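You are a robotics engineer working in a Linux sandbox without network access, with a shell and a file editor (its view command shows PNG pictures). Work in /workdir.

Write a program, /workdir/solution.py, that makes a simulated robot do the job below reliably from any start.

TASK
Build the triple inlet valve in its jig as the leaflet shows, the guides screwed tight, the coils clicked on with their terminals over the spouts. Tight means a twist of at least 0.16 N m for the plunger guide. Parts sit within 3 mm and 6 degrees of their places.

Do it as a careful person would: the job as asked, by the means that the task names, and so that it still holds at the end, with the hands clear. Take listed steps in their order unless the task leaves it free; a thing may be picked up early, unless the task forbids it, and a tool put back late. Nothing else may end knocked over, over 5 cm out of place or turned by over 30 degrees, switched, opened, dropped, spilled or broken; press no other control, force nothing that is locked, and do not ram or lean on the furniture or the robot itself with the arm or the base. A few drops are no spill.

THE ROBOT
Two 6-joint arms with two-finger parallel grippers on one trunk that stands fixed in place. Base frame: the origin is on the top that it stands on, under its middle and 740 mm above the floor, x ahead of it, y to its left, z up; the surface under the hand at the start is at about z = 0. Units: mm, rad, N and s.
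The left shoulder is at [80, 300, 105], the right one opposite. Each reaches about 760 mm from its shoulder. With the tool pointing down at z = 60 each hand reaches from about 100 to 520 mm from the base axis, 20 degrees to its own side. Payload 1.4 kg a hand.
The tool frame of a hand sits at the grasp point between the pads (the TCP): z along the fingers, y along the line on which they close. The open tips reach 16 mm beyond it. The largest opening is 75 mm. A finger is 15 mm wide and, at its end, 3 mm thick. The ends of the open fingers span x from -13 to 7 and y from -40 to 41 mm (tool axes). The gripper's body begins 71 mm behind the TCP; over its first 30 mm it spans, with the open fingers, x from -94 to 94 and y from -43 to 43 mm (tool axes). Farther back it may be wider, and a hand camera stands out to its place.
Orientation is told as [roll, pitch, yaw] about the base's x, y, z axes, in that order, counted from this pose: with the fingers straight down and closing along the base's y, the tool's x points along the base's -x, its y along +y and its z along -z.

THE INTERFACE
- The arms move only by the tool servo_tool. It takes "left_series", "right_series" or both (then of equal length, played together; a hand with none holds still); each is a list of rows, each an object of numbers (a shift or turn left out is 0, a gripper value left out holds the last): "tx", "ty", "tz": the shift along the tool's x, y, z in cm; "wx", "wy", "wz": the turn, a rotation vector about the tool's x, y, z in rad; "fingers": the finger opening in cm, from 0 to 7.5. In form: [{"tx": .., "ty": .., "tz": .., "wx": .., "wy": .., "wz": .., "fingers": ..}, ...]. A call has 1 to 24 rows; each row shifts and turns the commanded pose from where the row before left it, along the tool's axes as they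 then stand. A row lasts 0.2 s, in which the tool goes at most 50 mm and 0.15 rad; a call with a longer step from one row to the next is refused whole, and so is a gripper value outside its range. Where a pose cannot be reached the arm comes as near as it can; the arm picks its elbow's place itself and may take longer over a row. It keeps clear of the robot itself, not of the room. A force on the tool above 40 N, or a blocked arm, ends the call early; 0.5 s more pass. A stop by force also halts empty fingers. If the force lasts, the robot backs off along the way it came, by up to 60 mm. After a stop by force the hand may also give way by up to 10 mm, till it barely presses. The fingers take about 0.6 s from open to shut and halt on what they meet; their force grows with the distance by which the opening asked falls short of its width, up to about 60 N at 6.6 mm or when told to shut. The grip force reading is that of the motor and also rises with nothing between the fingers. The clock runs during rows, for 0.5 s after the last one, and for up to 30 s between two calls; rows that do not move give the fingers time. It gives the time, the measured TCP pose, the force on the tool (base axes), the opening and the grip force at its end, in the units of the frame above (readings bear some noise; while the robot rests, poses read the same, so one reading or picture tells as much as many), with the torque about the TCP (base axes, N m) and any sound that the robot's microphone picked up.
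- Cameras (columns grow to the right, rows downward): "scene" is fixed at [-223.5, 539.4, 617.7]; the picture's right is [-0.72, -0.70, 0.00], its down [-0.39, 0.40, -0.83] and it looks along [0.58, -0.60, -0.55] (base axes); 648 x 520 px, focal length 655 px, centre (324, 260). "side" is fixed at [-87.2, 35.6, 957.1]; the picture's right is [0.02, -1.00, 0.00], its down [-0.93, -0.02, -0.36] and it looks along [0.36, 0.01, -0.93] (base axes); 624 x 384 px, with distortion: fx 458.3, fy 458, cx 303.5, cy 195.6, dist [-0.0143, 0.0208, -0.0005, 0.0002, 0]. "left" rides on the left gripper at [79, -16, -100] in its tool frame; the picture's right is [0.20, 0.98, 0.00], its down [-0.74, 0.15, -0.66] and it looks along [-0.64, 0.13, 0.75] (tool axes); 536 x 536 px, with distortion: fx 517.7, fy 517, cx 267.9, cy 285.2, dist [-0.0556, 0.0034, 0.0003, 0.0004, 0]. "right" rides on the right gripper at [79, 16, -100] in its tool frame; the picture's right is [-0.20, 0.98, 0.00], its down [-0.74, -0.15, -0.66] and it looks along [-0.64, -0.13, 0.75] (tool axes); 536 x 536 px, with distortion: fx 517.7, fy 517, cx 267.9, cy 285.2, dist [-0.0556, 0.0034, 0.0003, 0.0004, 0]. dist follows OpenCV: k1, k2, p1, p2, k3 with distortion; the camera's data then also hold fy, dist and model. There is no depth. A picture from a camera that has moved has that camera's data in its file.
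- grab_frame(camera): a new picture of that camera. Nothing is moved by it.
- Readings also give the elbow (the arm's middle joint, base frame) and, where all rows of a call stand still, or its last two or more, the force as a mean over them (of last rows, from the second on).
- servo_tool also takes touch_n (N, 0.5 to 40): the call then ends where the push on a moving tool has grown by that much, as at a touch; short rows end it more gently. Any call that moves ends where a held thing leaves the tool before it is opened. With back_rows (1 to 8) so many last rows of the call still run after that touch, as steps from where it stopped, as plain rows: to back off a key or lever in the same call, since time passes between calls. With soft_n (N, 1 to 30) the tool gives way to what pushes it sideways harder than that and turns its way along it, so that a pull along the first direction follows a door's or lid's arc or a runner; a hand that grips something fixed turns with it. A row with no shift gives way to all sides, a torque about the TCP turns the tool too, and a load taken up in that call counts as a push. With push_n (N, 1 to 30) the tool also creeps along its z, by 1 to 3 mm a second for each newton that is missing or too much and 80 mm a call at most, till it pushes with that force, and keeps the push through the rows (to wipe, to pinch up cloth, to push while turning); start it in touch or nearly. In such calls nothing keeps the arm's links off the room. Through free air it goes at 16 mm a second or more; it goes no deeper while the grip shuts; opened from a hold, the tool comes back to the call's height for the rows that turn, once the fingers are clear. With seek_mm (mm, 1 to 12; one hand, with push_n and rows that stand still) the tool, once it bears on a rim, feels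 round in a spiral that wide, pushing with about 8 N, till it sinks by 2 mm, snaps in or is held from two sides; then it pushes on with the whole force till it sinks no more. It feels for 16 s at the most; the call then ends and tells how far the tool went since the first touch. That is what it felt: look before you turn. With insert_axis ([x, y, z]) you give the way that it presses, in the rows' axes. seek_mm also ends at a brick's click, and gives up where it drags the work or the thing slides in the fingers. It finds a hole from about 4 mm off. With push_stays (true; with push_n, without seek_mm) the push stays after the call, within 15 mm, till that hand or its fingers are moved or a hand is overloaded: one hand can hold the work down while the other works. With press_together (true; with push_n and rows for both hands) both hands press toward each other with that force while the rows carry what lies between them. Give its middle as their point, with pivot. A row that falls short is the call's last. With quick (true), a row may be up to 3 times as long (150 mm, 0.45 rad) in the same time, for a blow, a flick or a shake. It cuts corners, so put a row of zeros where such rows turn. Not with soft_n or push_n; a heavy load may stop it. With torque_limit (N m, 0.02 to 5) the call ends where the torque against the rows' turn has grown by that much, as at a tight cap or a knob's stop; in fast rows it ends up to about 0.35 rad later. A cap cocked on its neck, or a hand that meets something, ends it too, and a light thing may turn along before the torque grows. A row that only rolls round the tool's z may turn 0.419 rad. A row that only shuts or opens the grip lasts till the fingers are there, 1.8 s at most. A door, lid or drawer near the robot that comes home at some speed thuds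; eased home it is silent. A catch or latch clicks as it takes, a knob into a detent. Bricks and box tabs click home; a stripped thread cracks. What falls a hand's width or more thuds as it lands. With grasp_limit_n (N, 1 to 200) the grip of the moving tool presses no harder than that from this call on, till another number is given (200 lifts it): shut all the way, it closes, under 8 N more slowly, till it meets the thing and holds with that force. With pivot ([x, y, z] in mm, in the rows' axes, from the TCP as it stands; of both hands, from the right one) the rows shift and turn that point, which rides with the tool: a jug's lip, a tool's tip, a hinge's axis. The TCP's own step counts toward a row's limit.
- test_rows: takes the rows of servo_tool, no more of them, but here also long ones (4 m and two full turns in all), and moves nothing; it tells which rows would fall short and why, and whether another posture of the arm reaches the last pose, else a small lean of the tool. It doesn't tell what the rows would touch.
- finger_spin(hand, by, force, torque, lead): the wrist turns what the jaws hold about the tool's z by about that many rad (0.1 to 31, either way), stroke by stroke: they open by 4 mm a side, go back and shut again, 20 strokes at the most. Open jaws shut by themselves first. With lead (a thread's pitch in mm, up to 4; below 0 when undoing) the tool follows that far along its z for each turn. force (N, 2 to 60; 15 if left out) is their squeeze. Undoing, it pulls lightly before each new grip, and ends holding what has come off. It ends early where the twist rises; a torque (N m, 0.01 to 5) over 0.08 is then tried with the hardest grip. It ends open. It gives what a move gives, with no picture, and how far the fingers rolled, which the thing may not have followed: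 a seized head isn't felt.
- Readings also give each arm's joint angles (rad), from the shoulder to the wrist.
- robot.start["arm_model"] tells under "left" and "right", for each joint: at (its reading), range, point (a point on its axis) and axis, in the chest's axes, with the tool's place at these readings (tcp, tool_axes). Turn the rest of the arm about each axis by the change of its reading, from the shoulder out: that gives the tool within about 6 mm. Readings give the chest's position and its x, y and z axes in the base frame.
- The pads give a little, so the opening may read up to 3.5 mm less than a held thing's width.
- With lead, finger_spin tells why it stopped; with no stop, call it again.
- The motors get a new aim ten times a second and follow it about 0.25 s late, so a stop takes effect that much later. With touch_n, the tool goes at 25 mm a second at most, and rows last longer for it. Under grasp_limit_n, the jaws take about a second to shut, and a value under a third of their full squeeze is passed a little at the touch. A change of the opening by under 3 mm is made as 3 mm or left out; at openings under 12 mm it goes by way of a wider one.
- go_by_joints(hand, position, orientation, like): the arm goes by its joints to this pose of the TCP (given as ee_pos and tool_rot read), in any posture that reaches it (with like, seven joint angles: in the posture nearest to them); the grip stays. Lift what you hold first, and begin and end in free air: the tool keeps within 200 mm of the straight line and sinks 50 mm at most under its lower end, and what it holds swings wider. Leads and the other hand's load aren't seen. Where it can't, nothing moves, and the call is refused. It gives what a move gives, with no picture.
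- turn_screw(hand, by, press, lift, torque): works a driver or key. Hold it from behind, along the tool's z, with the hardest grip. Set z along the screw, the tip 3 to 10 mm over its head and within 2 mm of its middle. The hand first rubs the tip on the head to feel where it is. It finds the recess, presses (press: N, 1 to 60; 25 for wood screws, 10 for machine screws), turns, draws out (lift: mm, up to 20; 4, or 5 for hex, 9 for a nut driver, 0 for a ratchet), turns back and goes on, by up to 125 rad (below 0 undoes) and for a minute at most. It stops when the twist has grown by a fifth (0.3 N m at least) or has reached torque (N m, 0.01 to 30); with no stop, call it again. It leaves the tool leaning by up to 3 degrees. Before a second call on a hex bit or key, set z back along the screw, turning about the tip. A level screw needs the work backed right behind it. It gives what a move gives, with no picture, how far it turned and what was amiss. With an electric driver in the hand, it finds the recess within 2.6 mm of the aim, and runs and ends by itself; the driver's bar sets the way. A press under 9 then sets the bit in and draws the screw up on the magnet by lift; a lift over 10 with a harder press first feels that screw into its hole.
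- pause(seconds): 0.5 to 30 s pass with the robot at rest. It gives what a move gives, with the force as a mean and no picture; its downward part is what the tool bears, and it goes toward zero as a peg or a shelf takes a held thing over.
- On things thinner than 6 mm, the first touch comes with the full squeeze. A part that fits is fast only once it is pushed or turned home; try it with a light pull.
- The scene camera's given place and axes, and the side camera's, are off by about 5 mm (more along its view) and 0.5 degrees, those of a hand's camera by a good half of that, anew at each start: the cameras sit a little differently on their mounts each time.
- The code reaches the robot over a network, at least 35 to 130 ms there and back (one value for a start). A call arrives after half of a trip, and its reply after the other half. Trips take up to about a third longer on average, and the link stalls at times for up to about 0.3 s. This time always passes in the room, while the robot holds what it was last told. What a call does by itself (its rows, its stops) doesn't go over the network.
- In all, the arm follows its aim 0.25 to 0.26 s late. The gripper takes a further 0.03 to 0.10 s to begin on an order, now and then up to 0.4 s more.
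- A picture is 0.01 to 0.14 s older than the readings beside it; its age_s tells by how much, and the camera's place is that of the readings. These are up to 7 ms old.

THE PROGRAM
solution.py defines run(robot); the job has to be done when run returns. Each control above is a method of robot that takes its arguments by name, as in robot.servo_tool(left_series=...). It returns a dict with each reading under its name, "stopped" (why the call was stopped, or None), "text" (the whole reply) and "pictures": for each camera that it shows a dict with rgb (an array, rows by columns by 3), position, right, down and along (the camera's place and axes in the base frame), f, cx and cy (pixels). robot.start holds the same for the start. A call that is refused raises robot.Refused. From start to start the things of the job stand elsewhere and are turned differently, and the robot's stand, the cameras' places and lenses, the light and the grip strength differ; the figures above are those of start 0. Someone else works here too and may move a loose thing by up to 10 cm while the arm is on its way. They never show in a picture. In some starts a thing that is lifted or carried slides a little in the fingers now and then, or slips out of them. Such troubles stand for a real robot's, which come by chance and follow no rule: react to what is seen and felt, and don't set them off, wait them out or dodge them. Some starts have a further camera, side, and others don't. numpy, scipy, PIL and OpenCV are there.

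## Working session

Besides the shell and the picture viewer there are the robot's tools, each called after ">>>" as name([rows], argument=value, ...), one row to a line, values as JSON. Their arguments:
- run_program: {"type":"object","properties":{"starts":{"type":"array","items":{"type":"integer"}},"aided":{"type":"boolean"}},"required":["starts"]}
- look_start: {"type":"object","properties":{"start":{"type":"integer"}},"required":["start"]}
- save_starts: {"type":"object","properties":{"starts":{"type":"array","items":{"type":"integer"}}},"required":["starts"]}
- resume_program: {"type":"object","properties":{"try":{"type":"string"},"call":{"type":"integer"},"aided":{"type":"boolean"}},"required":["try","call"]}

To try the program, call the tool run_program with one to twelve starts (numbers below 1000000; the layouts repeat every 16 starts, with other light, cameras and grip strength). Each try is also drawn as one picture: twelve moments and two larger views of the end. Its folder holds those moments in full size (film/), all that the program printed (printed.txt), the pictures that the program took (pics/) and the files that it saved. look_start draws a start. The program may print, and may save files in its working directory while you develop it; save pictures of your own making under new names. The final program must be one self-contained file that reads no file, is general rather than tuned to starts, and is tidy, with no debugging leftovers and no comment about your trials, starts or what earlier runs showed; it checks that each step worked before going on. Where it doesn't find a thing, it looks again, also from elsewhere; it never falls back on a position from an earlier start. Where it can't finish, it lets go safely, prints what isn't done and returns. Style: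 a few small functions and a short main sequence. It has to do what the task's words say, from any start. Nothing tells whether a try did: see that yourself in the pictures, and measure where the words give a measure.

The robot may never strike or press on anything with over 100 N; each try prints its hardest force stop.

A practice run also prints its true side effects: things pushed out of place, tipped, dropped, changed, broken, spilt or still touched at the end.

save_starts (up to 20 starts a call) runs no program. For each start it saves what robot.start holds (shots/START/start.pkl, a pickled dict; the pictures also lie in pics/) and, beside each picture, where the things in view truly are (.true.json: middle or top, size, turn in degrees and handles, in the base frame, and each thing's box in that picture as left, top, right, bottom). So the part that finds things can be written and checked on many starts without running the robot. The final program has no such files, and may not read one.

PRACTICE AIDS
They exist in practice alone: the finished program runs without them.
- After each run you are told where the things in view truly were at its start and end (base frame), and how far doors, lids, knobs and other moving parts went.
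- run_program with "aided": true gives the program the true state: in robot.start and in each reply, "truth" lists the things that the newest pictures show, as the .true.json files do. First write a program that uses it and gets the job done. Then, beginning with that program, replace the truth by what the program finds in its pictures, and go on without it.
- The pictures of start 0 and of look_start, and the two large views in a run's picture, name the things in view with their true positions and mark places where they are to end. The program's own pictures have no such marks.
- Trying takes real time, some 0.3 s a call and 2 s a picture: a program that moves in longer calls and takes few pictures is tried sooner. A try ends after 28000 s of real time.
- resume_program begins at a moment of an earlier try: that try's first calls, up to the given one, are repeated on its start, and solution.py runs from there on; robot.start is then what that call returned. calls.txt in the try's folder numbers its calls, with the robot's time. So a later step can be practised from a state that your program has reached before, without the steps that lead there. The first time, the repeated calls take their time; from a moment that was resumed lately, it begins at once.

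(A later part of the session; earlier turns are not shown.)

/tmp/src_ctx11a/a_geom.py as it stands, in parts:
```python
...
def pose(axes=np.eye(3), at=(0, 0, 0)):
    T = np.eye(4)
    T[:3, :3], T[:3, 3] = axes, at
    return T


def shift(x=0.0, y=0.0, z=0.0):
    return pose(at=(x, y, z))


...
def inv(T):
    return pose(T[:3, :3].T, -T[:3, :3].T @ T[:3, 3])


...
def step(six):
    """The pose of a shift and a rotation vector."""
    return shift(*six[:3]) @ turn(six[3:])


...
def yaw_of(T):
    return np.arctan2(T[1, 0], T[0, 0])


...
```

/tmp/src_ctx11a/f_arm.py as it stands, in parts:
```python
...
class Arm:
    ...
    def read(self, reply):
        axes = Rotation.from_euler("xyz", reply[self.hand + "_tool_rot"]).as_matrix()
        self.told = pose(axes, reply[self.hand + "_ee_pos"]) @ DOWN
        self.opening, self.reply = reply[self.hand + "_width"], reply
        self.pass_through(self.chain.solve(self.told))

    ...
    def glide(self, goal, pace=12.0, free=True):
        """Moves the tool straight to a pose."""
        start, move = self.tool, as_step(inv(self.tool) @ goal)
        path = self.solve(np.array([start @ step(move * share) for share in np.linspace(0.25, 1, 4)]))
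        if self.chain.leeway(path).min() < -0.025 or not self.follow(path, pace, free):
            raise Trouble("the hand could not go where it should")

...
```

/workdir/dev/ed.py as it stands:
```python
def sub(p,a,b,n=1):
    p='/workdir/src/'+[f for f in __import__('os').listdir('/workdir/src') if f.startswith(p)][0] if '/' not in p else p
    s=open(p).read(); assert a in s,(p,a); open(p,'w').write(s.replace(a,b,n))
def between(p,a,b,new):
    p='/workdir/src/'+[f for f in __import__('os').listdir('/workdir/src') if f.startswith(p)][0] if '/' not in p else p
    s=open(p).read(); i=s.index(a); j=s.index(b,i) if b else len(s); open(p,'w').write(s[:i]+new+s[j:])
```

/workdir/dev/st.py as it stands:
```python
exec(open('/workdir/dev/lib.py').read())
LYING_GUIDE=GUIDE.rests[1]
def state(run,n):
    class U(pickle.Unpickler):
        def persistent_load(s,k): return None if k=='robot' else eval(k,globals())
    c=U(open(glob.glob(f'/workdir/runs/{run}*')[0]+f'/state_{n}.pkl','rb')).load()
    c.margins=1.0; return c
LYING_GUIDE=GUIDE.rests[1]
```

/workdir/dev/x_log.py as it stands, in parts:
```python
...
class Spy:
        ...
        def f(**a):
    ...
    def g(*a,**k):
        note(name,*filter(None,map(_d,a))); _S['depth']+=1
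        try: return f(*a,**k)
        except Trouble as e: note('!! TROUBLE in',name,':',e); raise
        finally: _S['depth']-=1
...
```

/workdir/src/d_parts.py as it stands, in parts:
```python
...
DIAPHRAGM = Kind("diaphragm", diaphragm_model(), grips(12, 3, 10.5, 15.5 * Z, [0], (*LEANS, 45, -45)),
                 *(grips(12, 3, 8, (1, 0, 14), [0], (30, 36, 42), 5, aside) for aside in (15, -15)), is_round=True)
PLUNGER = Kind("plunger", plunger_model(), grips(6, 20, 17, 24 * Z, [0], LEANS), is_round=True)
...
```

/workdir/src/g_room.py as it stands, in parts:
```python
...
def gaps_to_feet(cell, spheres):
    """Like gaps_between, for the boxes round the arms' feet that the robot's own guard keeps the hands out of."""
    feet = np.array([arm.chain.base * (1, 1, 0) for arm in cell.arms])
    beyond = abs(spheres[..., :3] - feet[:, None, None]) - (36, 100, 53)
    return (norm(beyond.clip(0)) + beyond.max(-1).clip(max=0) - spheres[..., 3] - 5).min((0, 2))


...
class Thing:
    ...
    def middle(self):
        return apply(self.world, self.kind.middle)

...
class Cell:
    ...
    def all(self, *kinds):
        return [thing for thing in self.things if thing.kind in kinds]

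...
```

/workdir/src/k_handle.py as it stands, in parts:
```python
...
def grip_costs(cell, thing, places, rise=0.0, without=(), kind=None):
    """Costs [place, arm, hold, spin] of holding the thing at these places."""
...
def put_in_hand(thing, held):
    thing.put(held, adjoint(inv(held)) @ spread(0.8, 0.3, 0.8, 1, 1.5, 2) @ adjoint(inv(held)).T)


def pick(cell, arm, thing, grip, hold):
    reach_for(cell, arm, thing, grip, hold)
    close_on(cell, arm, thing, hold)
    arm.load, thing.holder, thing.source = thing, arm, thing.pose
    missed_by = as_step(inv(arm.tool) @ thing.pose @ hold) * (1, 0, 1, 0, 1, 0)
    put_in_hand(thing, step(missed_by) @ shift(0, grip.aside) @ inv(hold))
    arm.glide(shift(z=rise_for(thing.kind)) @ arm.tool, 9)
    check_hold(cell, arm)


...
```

```bash
cd /workdir && python3 - <<'E'
exec(open('/workdir/dev/ed.py').read())
sub('g','- (36, 100, 53)','- (36, 108, 53)')
sub('k','''    put_in_hand(thing, step(missed_by) @ shift(0, grip.aside) @ inv(hold))
''','''    put_in_hand(thing, step(missed_by) @ shift(0, grip.aside) @ inv(hold))
    if grip.aside:
        arm.glide(arm.tool @ shift(z=-15))
''')
sub('d','(30, 36, 42), 5, aside) for aside in (15, -15))','(30, 42), 2, aside) for aside in (17, -17))')
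E
cat > dev/t49.py <<'E'
exec(open('/workdir/dev/st.py').read())
import os
for run in sorted(glob.glob('runs/051_*'))+sorted(glob.glob('runs/052_*')):
  run=run[5:]; n=max(int(f[6:-4]) for f in os.listdir('runs/'+run) if f.startswith('state_'))
  c=state(run,n); ds=[t for t in c.all(DIAPHRAGM) if not t.done and t.middle[0]<50]
  if not ds: continue
  d=ds[0]; C=grip_costs(c,d,[d.pose])[0]; out=[]
  for i in np.argsort(C.ravel())[:5]:
    a,h,s=np.unravel_index(i,C.shape); g,hold=DIAPHRAGM.holds[h]; T=d.pose@DIAPHRAGM.spins[s]@hold
    out.append(f"{'LR'[a]}{g.aside:+.0f} lean{np.degrees(np.arccos(-T[2,2])):.0f} spin{(np.degrees(yaw_of(d.pose))+15*s)%360:.0f} {C[a,h,s]:.1f}")
  print(run,d.middle[:2],' | '.join(out))
E
python3 dev/t49.py
```

```text
051_start440 [  4.66 231.05] L+17 lean30 spin195 6.1 | L+17 lean42 spin195 8.7 | L+0 lean40 spin180 11.5 | L+17 lean30 spin180 14.3 | L+17 lean42 spin180 14.5
051_start488 [  2.31 227.98] L+17 lean30 spin195 7.5 | L+17 lean42 spin195 8.8 | L+0 lean40 spin180 12.1 | L+17 lean30 spin180 14.9 | L+17 lean42 spin180 15.0
051_start504 [  2.25 229.67] L+17 lean42 spin195 9.2 | L+17 lean30 spin195 9.2 | L+0 lean40 spin180 15.1 | L+17 lean42 spin180 16.2 | L+17 lean30 spin180 16.8
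051_start520 [  3.84 230.26] L+17 lean30 spin195 6.7 | L+17 lean42 spin195 8.9 | L+0 lean40 spin180 11.3 | L+0 lean30 spin180 15.3 | L+17 lean42 spin180 15.3
051_start536 [  4.   229.96] L+17 lean30 spin195 6.6 | L+17 lean42 spin195 9.0 | L+0 lean40 spin180 11.7 | L+17 lean30 spin210 14.0 | L+0 lean30 spin180 14.4
051_start552 [  6.14 229.4 ] L+17 lean42 spin195 9.2 | L+17 lean30 spin195 10.3 | L+17 lean42 spin180 16.3 | L+17 lean30 spin180 16.4 | L+17 lean42 spin210 16.5
051_start568 [  2.97 231.23] L+17 lean42 spin195 9.0 | L+17 lean30 spin195 10.6 | L+17 lean42 spin180 15.1 | L+17 lean30 spin180 15.7 | L+17 lean42 spin210 16.5
051_start584 [  4.42 229.82] L+17 lean30 spin195 7.5 | L+17 lean42 spin195 8.8 | L+0 lean40 spin180 11.4 | L+17 lean42 spin180 14.8 | L+17 lean30 spin180 14.9
051_start600 [  0.81 231.17] L+17 lean42 spin195 10.8 | L+17 lean30 spin195 12.7 | L+17 lean42 spin180 15.4 | L+17 lean30 spin180 15.5 | L+17 lean42 spin210 17.7
051_start616 [  4.49 229.41] L+17 lean30 spin195 6.0 | L+17 lean42 spin195 8.8 | L+0 lean40 spin180 11.0 | L+0 lean30 spin180 13.3 | L+17 lean42 spin180 14.7
051_start632 [  0.44 234.02] L+17 lean30 spin195 5.8 | L+0 lean40 spin180 8.6 | L+17 lean42 spin195 9.1 | L+17 lean30 spin180 12.5 | L+17 lean42 spin180 12.7
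051_start648 [  6.67 231.17] L+17 lean30 spin195 9.5 | L+17 lean42 spin195 9.8 | L+0 lean40 spin180 16.4 | L+17 lean42 spin210 16.5 | L+17 lean42 spin180 18.4Traceback (most recent call last):
  File "/workdir/dev/t49.py", line 5, in <module>
    c=state(run,n); ds=[t for t in c.all(DIAPHRAGM) if not t.done and t.middle[0]<50]
  File "<string>", line 6, in state
TypeError: _reconstruct() argument 1 must be type, not str
```

```bash
cd /workdir && ls && ls src dev && wc -l src/*
```

```text
build.py
dev
pics
runs
shots
solution.py
src
start0
dev:
base.py
cal.pkl
cal1.py
cal2.py
ed.py
fing.py
fing2.py
fing3.py
fingp.pkl
fit2.py
fitjig.py
guard_p.pkl
jigp.pkl
joint.pkl
l8.sh
lib.py
lm.py
m.png
m1.png
m2.png
mont.py
ov.py
pr.py
pr2.py
pr3.py
pr4.py
probe_f.pkl
probe_rows.pkl
rect.py
room.py
scene0.png
scene1.png
shapes.py
sheet.py
side0.png
side1.png
st.py
steps.py
stiff.py
sum.sh
sv.py
sv2.py
sv3.py
sv4.py
sv5.py
sv6.py
sv7.py
t1.py
t10.py
t11.py
t12.py
t13.py
t14.py
t15.py
t16.py
t17.py
t18.py
t19.py
t2.py
t20.py
t21.py
t22.py
t23.py
t24.py
t25.py
t26.py
t27.py
t28.py
t29.py
t3.py
t30.py
t31.py
t32.py
t33.py
t34.py
t35.py
t36.py
t37.py
t38.py
t39.py
t4.py
t40.py
t41.py
t42.py
t43.py
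t44.py
t45.py
t46.py
t47.py
t48.py
t49.py
t5.py
t6.py
t7.py
t8.py
t9.py
unused.py
ws.py
x_droptest.py
x_four.py
x_full.py
x_l8.py
x_log.py
x_m2.py
x_m3.py
x_m4.py
x_mech.py
x_one.py
x_probe.py
x_probe2.py
x_probe3.py
x_probe4.py
x_s1.py
x_steps.py
x_sync.py
zoom.py

src:
a_geom.py
b_solid.py
c_view.py
d_parts.py
e_chain.py
f_arm.py
g_room.py
h_measure.py
i_survey.py
j_search.py
k_handle.py
l_task.py
m_main.py
  115 src/a_geom.py
  102 src/b_solid.py
  110 src/c_view.py
  146 src/d_parts.py
   57 src/e_chain.py
  212 src/f_arm.py
  251 src/g_room.py
  150 src/h_measure.py
  109 src/i_survey.py
  193 src/j_search.py
  157 src/k_handle.py
  145 src/l_task.py
  192 src/m_main.py
 1939 total
```

```bash
cd /workdir && cat src/j_search.py src/k_handle.py
```

```text
# ---------------------------------------------------------------- taking stock

ROUGHLY = spread(12, 12, 0.2, 0.1, 0.1, 2.5)
IN_RACK = spread(1, 1, 0.2, 1.5, 1.5, 1)
JIG_LABEL = ("yellow", 0.3, beads((-42, -40, 8), (-42, 40, 8), 20)[:, :3])
RACK_SPINE = ("dark", 0.5, beads((-50, 0, 8), (50, 0, 8), 20)[:, :3])
FIXTURES = ((JIG, [*edge_marks(JIG, 8), JIG_LABEL], (120, 420), 0.4),
            (RACK, [*edge_marks(RACK, 8), RACK_SPINE], (120, 420), 0.4),
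            (LEAFLET, edge_marks(LEAFLET, 8), (400, 730), 0.1))


def find_fixtures(cell):
    """Swings the folded arms about till the fixed cameras show the fixtures; returns poses and pictures."""
    views, mounts = [fixed_views(cell)], {arm: [] for arm in cell.arms}
    for swing in (0, 105, 50, -25, 80, 25):
        for arm in cell.arms:
            arm.set_fingers(75)
            if not arm.follow([folded(arm, swing * DEG)], 42):
                raise Trouble("the arm was stopped on its way")
            mounts[arm].append(fit_mount(arm))
        views.append(fixed_views(cell))
        found = [max((locate(camera, marks, xs, (-420, 420)) for camera in zip(*views)), key=first)
                 for _, marks, xs, _ in FIXTURES if len(views) > 3]
        if found and all(score > least for (score, _), (*_, least) in zip(found, FIXTURES)):
            for arm in cell.arms:
                score, arm.mount = max(mounts[arm], key=first)
                if score < 0.55:
                    raise Trouble("the " + arm.hand + " hand's camera does not show its fingers")
            return [at for _, at in found], [view for some in views for view in some]
    raise Trouble("the jig, the rack or the leaflet is not in sight")


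def survey(cell):
    """Finds the jig, the rack and the leaflet, and sets both arms against the jig."""
    places, views = find_fixtures(cell)
    jig, rack, _ = (cell.add(kind, at, ROUGHLY) for (kind, *_), at in zip(FIXTURES, places))
    for arm in cell.arms:
        calibrate(cell, arm, jig)
    cell.belief.pin(jig)
    for least in np.linspace(0.72, 0.45, 12):
        with contextlib.suppress(Trouble):
            if look(cell, go_and_see(cell, rack.middle, (250, 280)), jig, rack, least=least)[1]:
                break
    else:
        raise Trouble("the rack is not seen by the hands")
    cell.lost = [(kind, jig.middle * (1, 1, 0)) for kind in (BODY, *3 * (DIAPHRAGM, PLUNGER, GUIDE, COIL))]
    cell.hints = [blob for view in views for blob in blobs(cell, view, (BODY, DIAPHRAGM, GUIDE, COIL), 14)]


def rack_holes(cell):
    return [rack.pose @ shift(x, 0, 5) for rack in cell.all(RACK) for x in (-40, 0, 40)]


def floor_under(cell, place):
    return RACK.height * any(rack.distance(np.r_[place[:2], 5])[0] < 0 for rack in cell.all(RACK))


def flat_poses(cell, rest, place):
    """The poses in which a part may rest near a place, on the table or on the rack."""
    return [shift(*place[:2], z) @ turn(Z * yaw * DEG) @ shift(*-rest.middle[:2])
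            for z in {floor_under(cell, near) for near in place + 12 * RIM}
            for yaw in np.arange(0, 360, 360 if rest.is_round else 7.5)]


def askew_poses(cell, rest, at):
    """The like, with their covariances, for a part that leans on something or a plunger in a hole's mouth."""
    holes = [hole for hole in rack_holes(cell) if rest.upright is PLUNGER and norm((hole - at)[:2, 3]) < 30]
    return ([(rest, at @ shift(z=2) @ turn(Y * tilt * DEG), spread(6, 6, 3, 4, 8, 10))
             for tilt in (-10, 0, 10) if rest is not PLUNGER]
            + [(PLUNGER, hole @ shift(z=5) @ spin @ turn(Y * 18 * DEG), spread(0.7, 0.7, 2, 8, 8, 1))
               for hole in holes for spin in PLUNGER.spins[::2]])


def suits_plunger(view, at):
    """Whether the picture gleams where a plunger would have its head, and is no lighter at its black band."""
    band, beyond = sample(view, view.rgb.mean(2), apply(at, [2.5 * Z, 31.7 * Z]))
    return band < 1.3 * beyond and sample(view, colours(view)["light"], apply(at, 2 * RIM + 29.5 * Z)).max() > 0.5


def identify(cell, arm, view, kind, place, lead):
    """Tries the ways in which a part may lie near a place; keeps the best if it fits, by `lead` better than others."""
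    thing, camera = cell.add(kind, shift(*place), ON_TABLE), view.pose
    screens = screens_for(cell, arm, thing, camera)
    pixels_per_mm = view.K[0, 0] / norm(place - camera[:3, 3])

    def slid(rest, at, reach=12 + kind.size / 4):
        return slide(view, rest.parts, inv(camera) @ at, reach * pixels_per_mm, screens)

    def tried(rest, at, cov=None):
        start = slid(rest, at) if cov is None else slid(rest, at, 3)
        fit, _, score = refine(view, rest.parts, start[1], inv(camera) @ at,
                               spread(15, 15, 1.5, 0.7, 0.7, 10) if cov is None else cov, screens, (4, 3, 2, 1, 1))
        fit = camera @ fit
        score *= kind is not PLUNGER or suits_plunger(view, fit @ rest.lie)
        if cov is not None:
            return score, rest, fit
        floor = floor_under(cell, apply(fit, rest.middle))
        return score * (abs(floor - at[2, 3]) < 1), rest, shift(z=floor) @ level(fit)

    fits = []
    for rest in kind.rests:
        poses = sorted(flat_poses(cell, rest, place), key=lambda at: -slid(rest, at)[0])
        found = [tried(rest, at) for at in poses[:5]]
        flipped = max(found, key=first)[2] @ shift(*rest.middle) @ turn(Z * np.pi) @ shift(*-rest.middle)
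        fits += found + ([] if rest.is_round else [tried(rest, flipped)])
    score, thing.kind, at = max(fits, key=first)
    rivals = [other for other, rest, there in fits if rest is not thing.kind
              or not rest.is_round and abs(yaw_of(inv(at) @ there)) > 0.5]
    thing.put(at, spread(4, 4, 0.2, 0.2, 0.2, 3))
    askew = max((tried(*one) for one in askew_poses(cell, thing.kind, at)), key=first, default=[0])
    if askew[0] > score + 0.08:
        thing.kind = askew[1]
        thing.put(askew[2], spread(4, 4, 2, 3, 3, 3))
    least = max(max(rivals, default=0) + lead, 0.42)
    return keep_if_seen(cell, arm, view, thing, least if max(score, askew[0]) > 0.2 else np.inf)


def keep_if_seen(cell, arm, view, thing, least):
    """Strikes a newly added part off the list of lost ones if the picture bears it out."""
    if measure(cell, arm, view, thing, least):
        del cell.lost[[kind for kind, _ in cell.lost].index(thing.kind.upright)]
        return True
    cell.things.remove(thing)
    return False


def is_wanted(cell, kind, place):
    """Whether a part of this kind is lost, and the place not that of a known one."""
    apart, over = 6 if kind is PLUNGER else 14, place * (1, 1, 0) + np.outer((4, 12, 20), Z)
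    return kind in dict(cell.lost) and all(thing.distance(over).min() > apart * (thing.kind.upright is kind)
                                           for thing in cell.things if thing.kind.grips)


def search_at(cell, point):
    """Looks at a point and takes stock of the lost parts round it; returns a test for what was well in sight."""
    arm = go_and_see(cell, point + 12 * Z)
    view = hand_view(arm)
    past_robot = copy.copy(view)
    past_robot.screened = view.screened | covered(view, robot_hulls(cell, arm))
    for thing in cell.all(JIG, RACK, LEAFLET):
        measure(cell, arm, past_robot, thing)
    view.pose = past_robot.pose = arm.tool @ arm.mount

    def in_sight(place, size=25):
        rim = apply(inv(view.pose), place + 12 * Z + 0.8 * size * RIM)
        return norm(place - point) < 30 or (past_robot.shows(view.project(rim)).all() and norm(rim).max() < 370)

    for hole in rack_holes(cell):
        if is_wanted(cell, PLUNGER, hole[:3, 3]) and in_sight(hole[:3, 3], PLUNGER.size):
            keep_if_seen(cell, arm, view, cell.add(PLUNGER, hole, IN_RACK), 0.43)
    cell.hints = [(kind, place) for kind, place in cell.hints if not in_sight(place, kind.size)]
    for kind in BLOBS:
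        sought = kind in dict(cell.lost) and (kind is not PLUNGER or len(dict(cell.lost)) == 1)
        holes = [hole[:3, 3] for hole in rack_holes(cell) if kind is PLUNGER and in_sight(hole[:3, 3])]
        for place in holes + [place for _, place in blobs(cell, past_robot, [kind], 4)] if sought else ():
            failures = sum(norm(place - failed) < 25 for failed in cell.failures)
            if is_wanted(cell, kind, place) and failures < 3:
                if in_sight(place, kind.size) and not identify(cell, arm, view, kind, place, 0.05 - 0.018 * failures):
                    cell.failures.append(place)
                cell.hints.append((kind, place))
    return in_sight


def comb_table(cell):
    """Looks for the lost parts: where colour blobs hint at them, and then all over the table."""
    unseen = [place * (1, 1, 0) for place in TABLE[25::22, 10::22].reshape(-1, 3)]
    cell.hints += 9 * [(PLUNGER, hole[:3, 3]) for hole in rack_holes(cell)]
    cell.hints += cell.lost
    cell.failures, cell.floor = [], UNKNOWN_HEIGHT
    while cell.lost and unseen:
        hints = [place for kind, place in cell.hints if is_wanted(cell, kind, place)]
        if hints:
            point = max(hints, key=lambda place: np.sum(norm(hints - place) < 30))
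        else:
            point = min(unseen, key=lambda place: norm(place - cell.lost[0][1]))
        try:
            in_sight = search_at(cell, point)
        except Unreachable:
            cell.hints = [hint for hint in cell.hints if norm(hint[1] - point) > 30]
            unseen = [place for place in unseen if norm(place - point) > 30]
        else:
            unseen = [place for place in unseen if not in_sight(place)]


def find_parts(cell):
    for _ in range(2):
        if cell.lost:
            comb_table(cell)
    if cell.lost:
        raise Missing("a " + cell.lost[0][0].name + " is nowhere to be seen")
    cell.floor, cell.hints = 0.0, []


# ---------------------------------------------------------------- picking and placing

def opening_for(cell, grip):
    return 75 if grip.aside else grip.width + 6 + 9 * cell.margins


def rise_for(kind):
    """How far the hand has to rise from a grip for its fingers to clear the thing."""
    return kind.height - apply(kind.grips[0].holds[0], 16 * Z)[2] + 20


def grip_costs(cell, thing, places, rise=0.0, without=(), kind=None):
    """Costs [place, arm, hold, spin] of holding the thing at these places."""
    kind = kind or thing.kind
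    spun, rise = np.array(places)[:, None, None] @ kind.spins, max(rise, rise_for(kind))
    return np.stack([np.concatenate([
        pose_costs(cell, arm, spun @ grip.holds[:, None], opening_for(cell, grip), rise, [thing, *without], grip.margin)
        + grip.bother for grip in kind.grips], 1) for arm in cell.arms], 1)


def seat_costs(cell, thing, places, rise, without=(), kind=None):
    """Like grip_costs, where only the usual grip will do."""
    costs = grip_costs(cell, thing, places, rise, without, kind)
    costs[:, :, len((kind or thing.kind).grips[0].holds):] = np.inf
    return costs


def neighbours(cell, thing):
    """The large things next to a thing, which help to measure it."""
    return [t for t in cell.all(JIG, RACK, BODY) if t is not thing and norm(t.middle - thing.middle) < t.kind.size + 10]


def reach_for(cell, arm, thing, grip, hold):
    """Brings the open fingers down round a thing, to `hold` in the thing's frame."""
    kind, arm.grip = thing.kind, grip
    arm.set_fingers(opening_for(cell, grip))
    travel(cell, arm, arm.solve(shift(z=rise_for(kind)) @ thing.pose @ hold), rise_for(kind))
    for height in (rise_for(kind) - 14, 0):
        if not look(cell, arm, *neighbours(cell, thing), thing)[-1]:
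            cell.lose(thing)
            raise Trouble("the " + kind.name + " is not where it was")
        if not height and cell.margins < 1:
            arm.settle(shift(z=rise_for(kind) - 14) @ thing.pose @ hold, 0.8, 2)
        arm.glide(shift(z=height) @ thing.pose @ hold)
        if (arm.tool - thing.pose @ hold)[2, 3] > height + 20:
            raise Trouble("the hand is held up over the " + kind.name)


def is_gripping(arm):
    return arm.grip.width / 3 - 0.5 < arm.opening < arm.grip.width + 3


def close_on(cell, arm, thing, hold, within=0.9):
    """Shuts the fingers on a thing; once more if the hand has crept meanwhile."""
    opening = arm.opening
    for tries_left in (2, 1, 0):
        look(cell, arm, *neighbours(cell, thing), thing)
        arm.settle(thing.pose @ hold, within, within)
        if arm.grip.aside:
            arm.set_fingers(arm.grip.width + 6, 20)
        arm.set_fingers(0, arm.grip.squeeze)
        if not is_gripping(arm):
            raise Trouble("the fingers did not close on the " + thing.kind.name)
        if not tries_left or abs((arm.tool - thing.pose @ hold)[2, 3]) < 2 * within:
            return
        arm.set_fingers(opening)


def put_in_hand(thing, held):
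    thing.put(held, adjoint(inv(held)) @ spread(0.8, 0.3, 0.8, 1, 1.5, 2) @ adjoint(inv(held)).T)


def pick(cell, arm, thing, grip, hold):
    reach_for(cell, arm, thing, grip, hold)
    close_on(cell, arm, thing, hold)
    arm.load, thing.holder, thing.source = thing, arm, thing.pose
    missed_by = as_step(inv(arm.tool) @ thing.pose @ hold) * (1, 0, 1, 0, 1, 0)
    put_in_hand(thing, step(missed_by) @ shift(0, grip.aside) @ inv(hold))
    if grip.aside:
        arm.glide(arm.tool @ shift(z=-15))
    arm.glide(shift(z=rise_for(thing.kind)) @ arm.tool, 9)
    check_hold(cell, arm)


def check_hold(cell, arm, *others):
    """Measures the held thing, and the others, in one picture; returns the kinds that are missed among those."""
    held, *seen = look(cell, arm, arm.load, *others)
    if held is False or not is_gripping(arm):
        raise Trouble("the " + arm.load.kind.name + " is no longer as it was gripped")
    return {other.kind for other, is_there in zip(others, seen) if is_there is False}


def release(arm):
    """Opens the fingers a little; less so if they meet something, lest they take it along."""
    arm.set_fingers(arm.grip.width + 9)
    if arm.opening < arm.grip.width + 7:
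        arm.set_fingers(arm.opening - 3.2)


def let_go(arm, at, cov, rise, kind=None):
    thing = arm.load
    release(arm)
    arm.load, thing.holder, thing.kind = None, None, kind or thing.kind
    thing.put(at, cov)
    arm.glide(shift(z=rise) @ arm.tool, 9)


def free_spots(cell, thing, count):
    """Some places on the table that lie well within reach and away from everything else."""
    spots = np.c_[cell.dice.uniform((110, -430), (430, 430), (600, 2)), np.full(600, 5.0)]
    reaches = np.array([norm(spots[:, :2] - arm.chain.base[:2]) for arm in cell.arms]).min(0)
    room = np.min([t.distance(spots) for t in cell.things if t is not thing] + [norm(spots) - 110], 0) - thing.kind.size
    good = np.argsort((50 - room).clip(0) + (abs(reaches - 300) - 90).clip(0), kind="stable")[:count]
    return [shift(*spot[:2]) for spot in spots[good[room[good] > 15]]]


def around(spots, count):
    return [spot @ turn(Z * yaw) for spot in spots for yaw in np.arange(count) * 2 * np.pi / count]


def fetch(cell, thing, places, there):
    """Picks a thing up for one of the places, whose grip costs are `there`; returns arm, place and spin.

    Where no grip suits both ends, the thing is first moved to a spot from which one does."""
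    kind = thing.kind
    for _ in range(4):
        here = grip_costs(cell, thing, [thing.pose])
        goals, ends, costs = places, there, here.min(-1) + there.min(-1)
        if costs.min() > there.min() + here.min() + 7 or np.isinf(costs.min()):
            spots = around(free_spots(cell, thing, 12), 1 if kind.is_round else 8)
            via = grip_costs(cell, thing, spots)
            onward = (via.min(-1) + there.min((0, -1))).min((1, 2), keepdims=True)
            relay = here.min(-1) + via.min(-1) + onward.clip(max=200) + 5
            if relay.min() < costs.min():
                goals, ends, costs = spots, via, relay
        if np.isinf(costs.min()):
            raise Unreachable("the " + kind.name + " cannot be gripped where it is")
        place, side, which = best(costs)
        arm, start, (grip, hold) = cell.arms[side], kind.spins[here[0, side, which].argmin()], kind.holds[which]
        spin = kind.spins[ends[place, side, which].argmin()] @ inv(start)
        pick(cell, arm, thing, grip, start @ hold)
        if goals is places:
            return arm, place, spin
        set_down(cell, arm, goals[place] @ spin)
    raise Trouble("the " + kind.name + " cannot be brought to its place")


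def set_down(cell, arm, place, kind=None, rests=None):
    """Puts the held thing on the table; it may come to rest otherwise than it is let go."""
    thing, rise = arm.load, rise_for(kind or arm.load.kind)
    travel(cell, arm, arm.solve(shift(z=rise) @ place @ inv(thing.pose)), rise)
    look(cell, arm, thing, *cell.all(JIG))
    arm.glide(shift(z=8) @ place @ inv(thing.pose))
    arm.glide(shift(z=-0.5) @ place @ inv(thing.pose), 4, free=False)
    let_go(arm, place if rests is None else rests, spread(4, 4, 0.2, 0.2, 0.2, 4), rise, kind)
```

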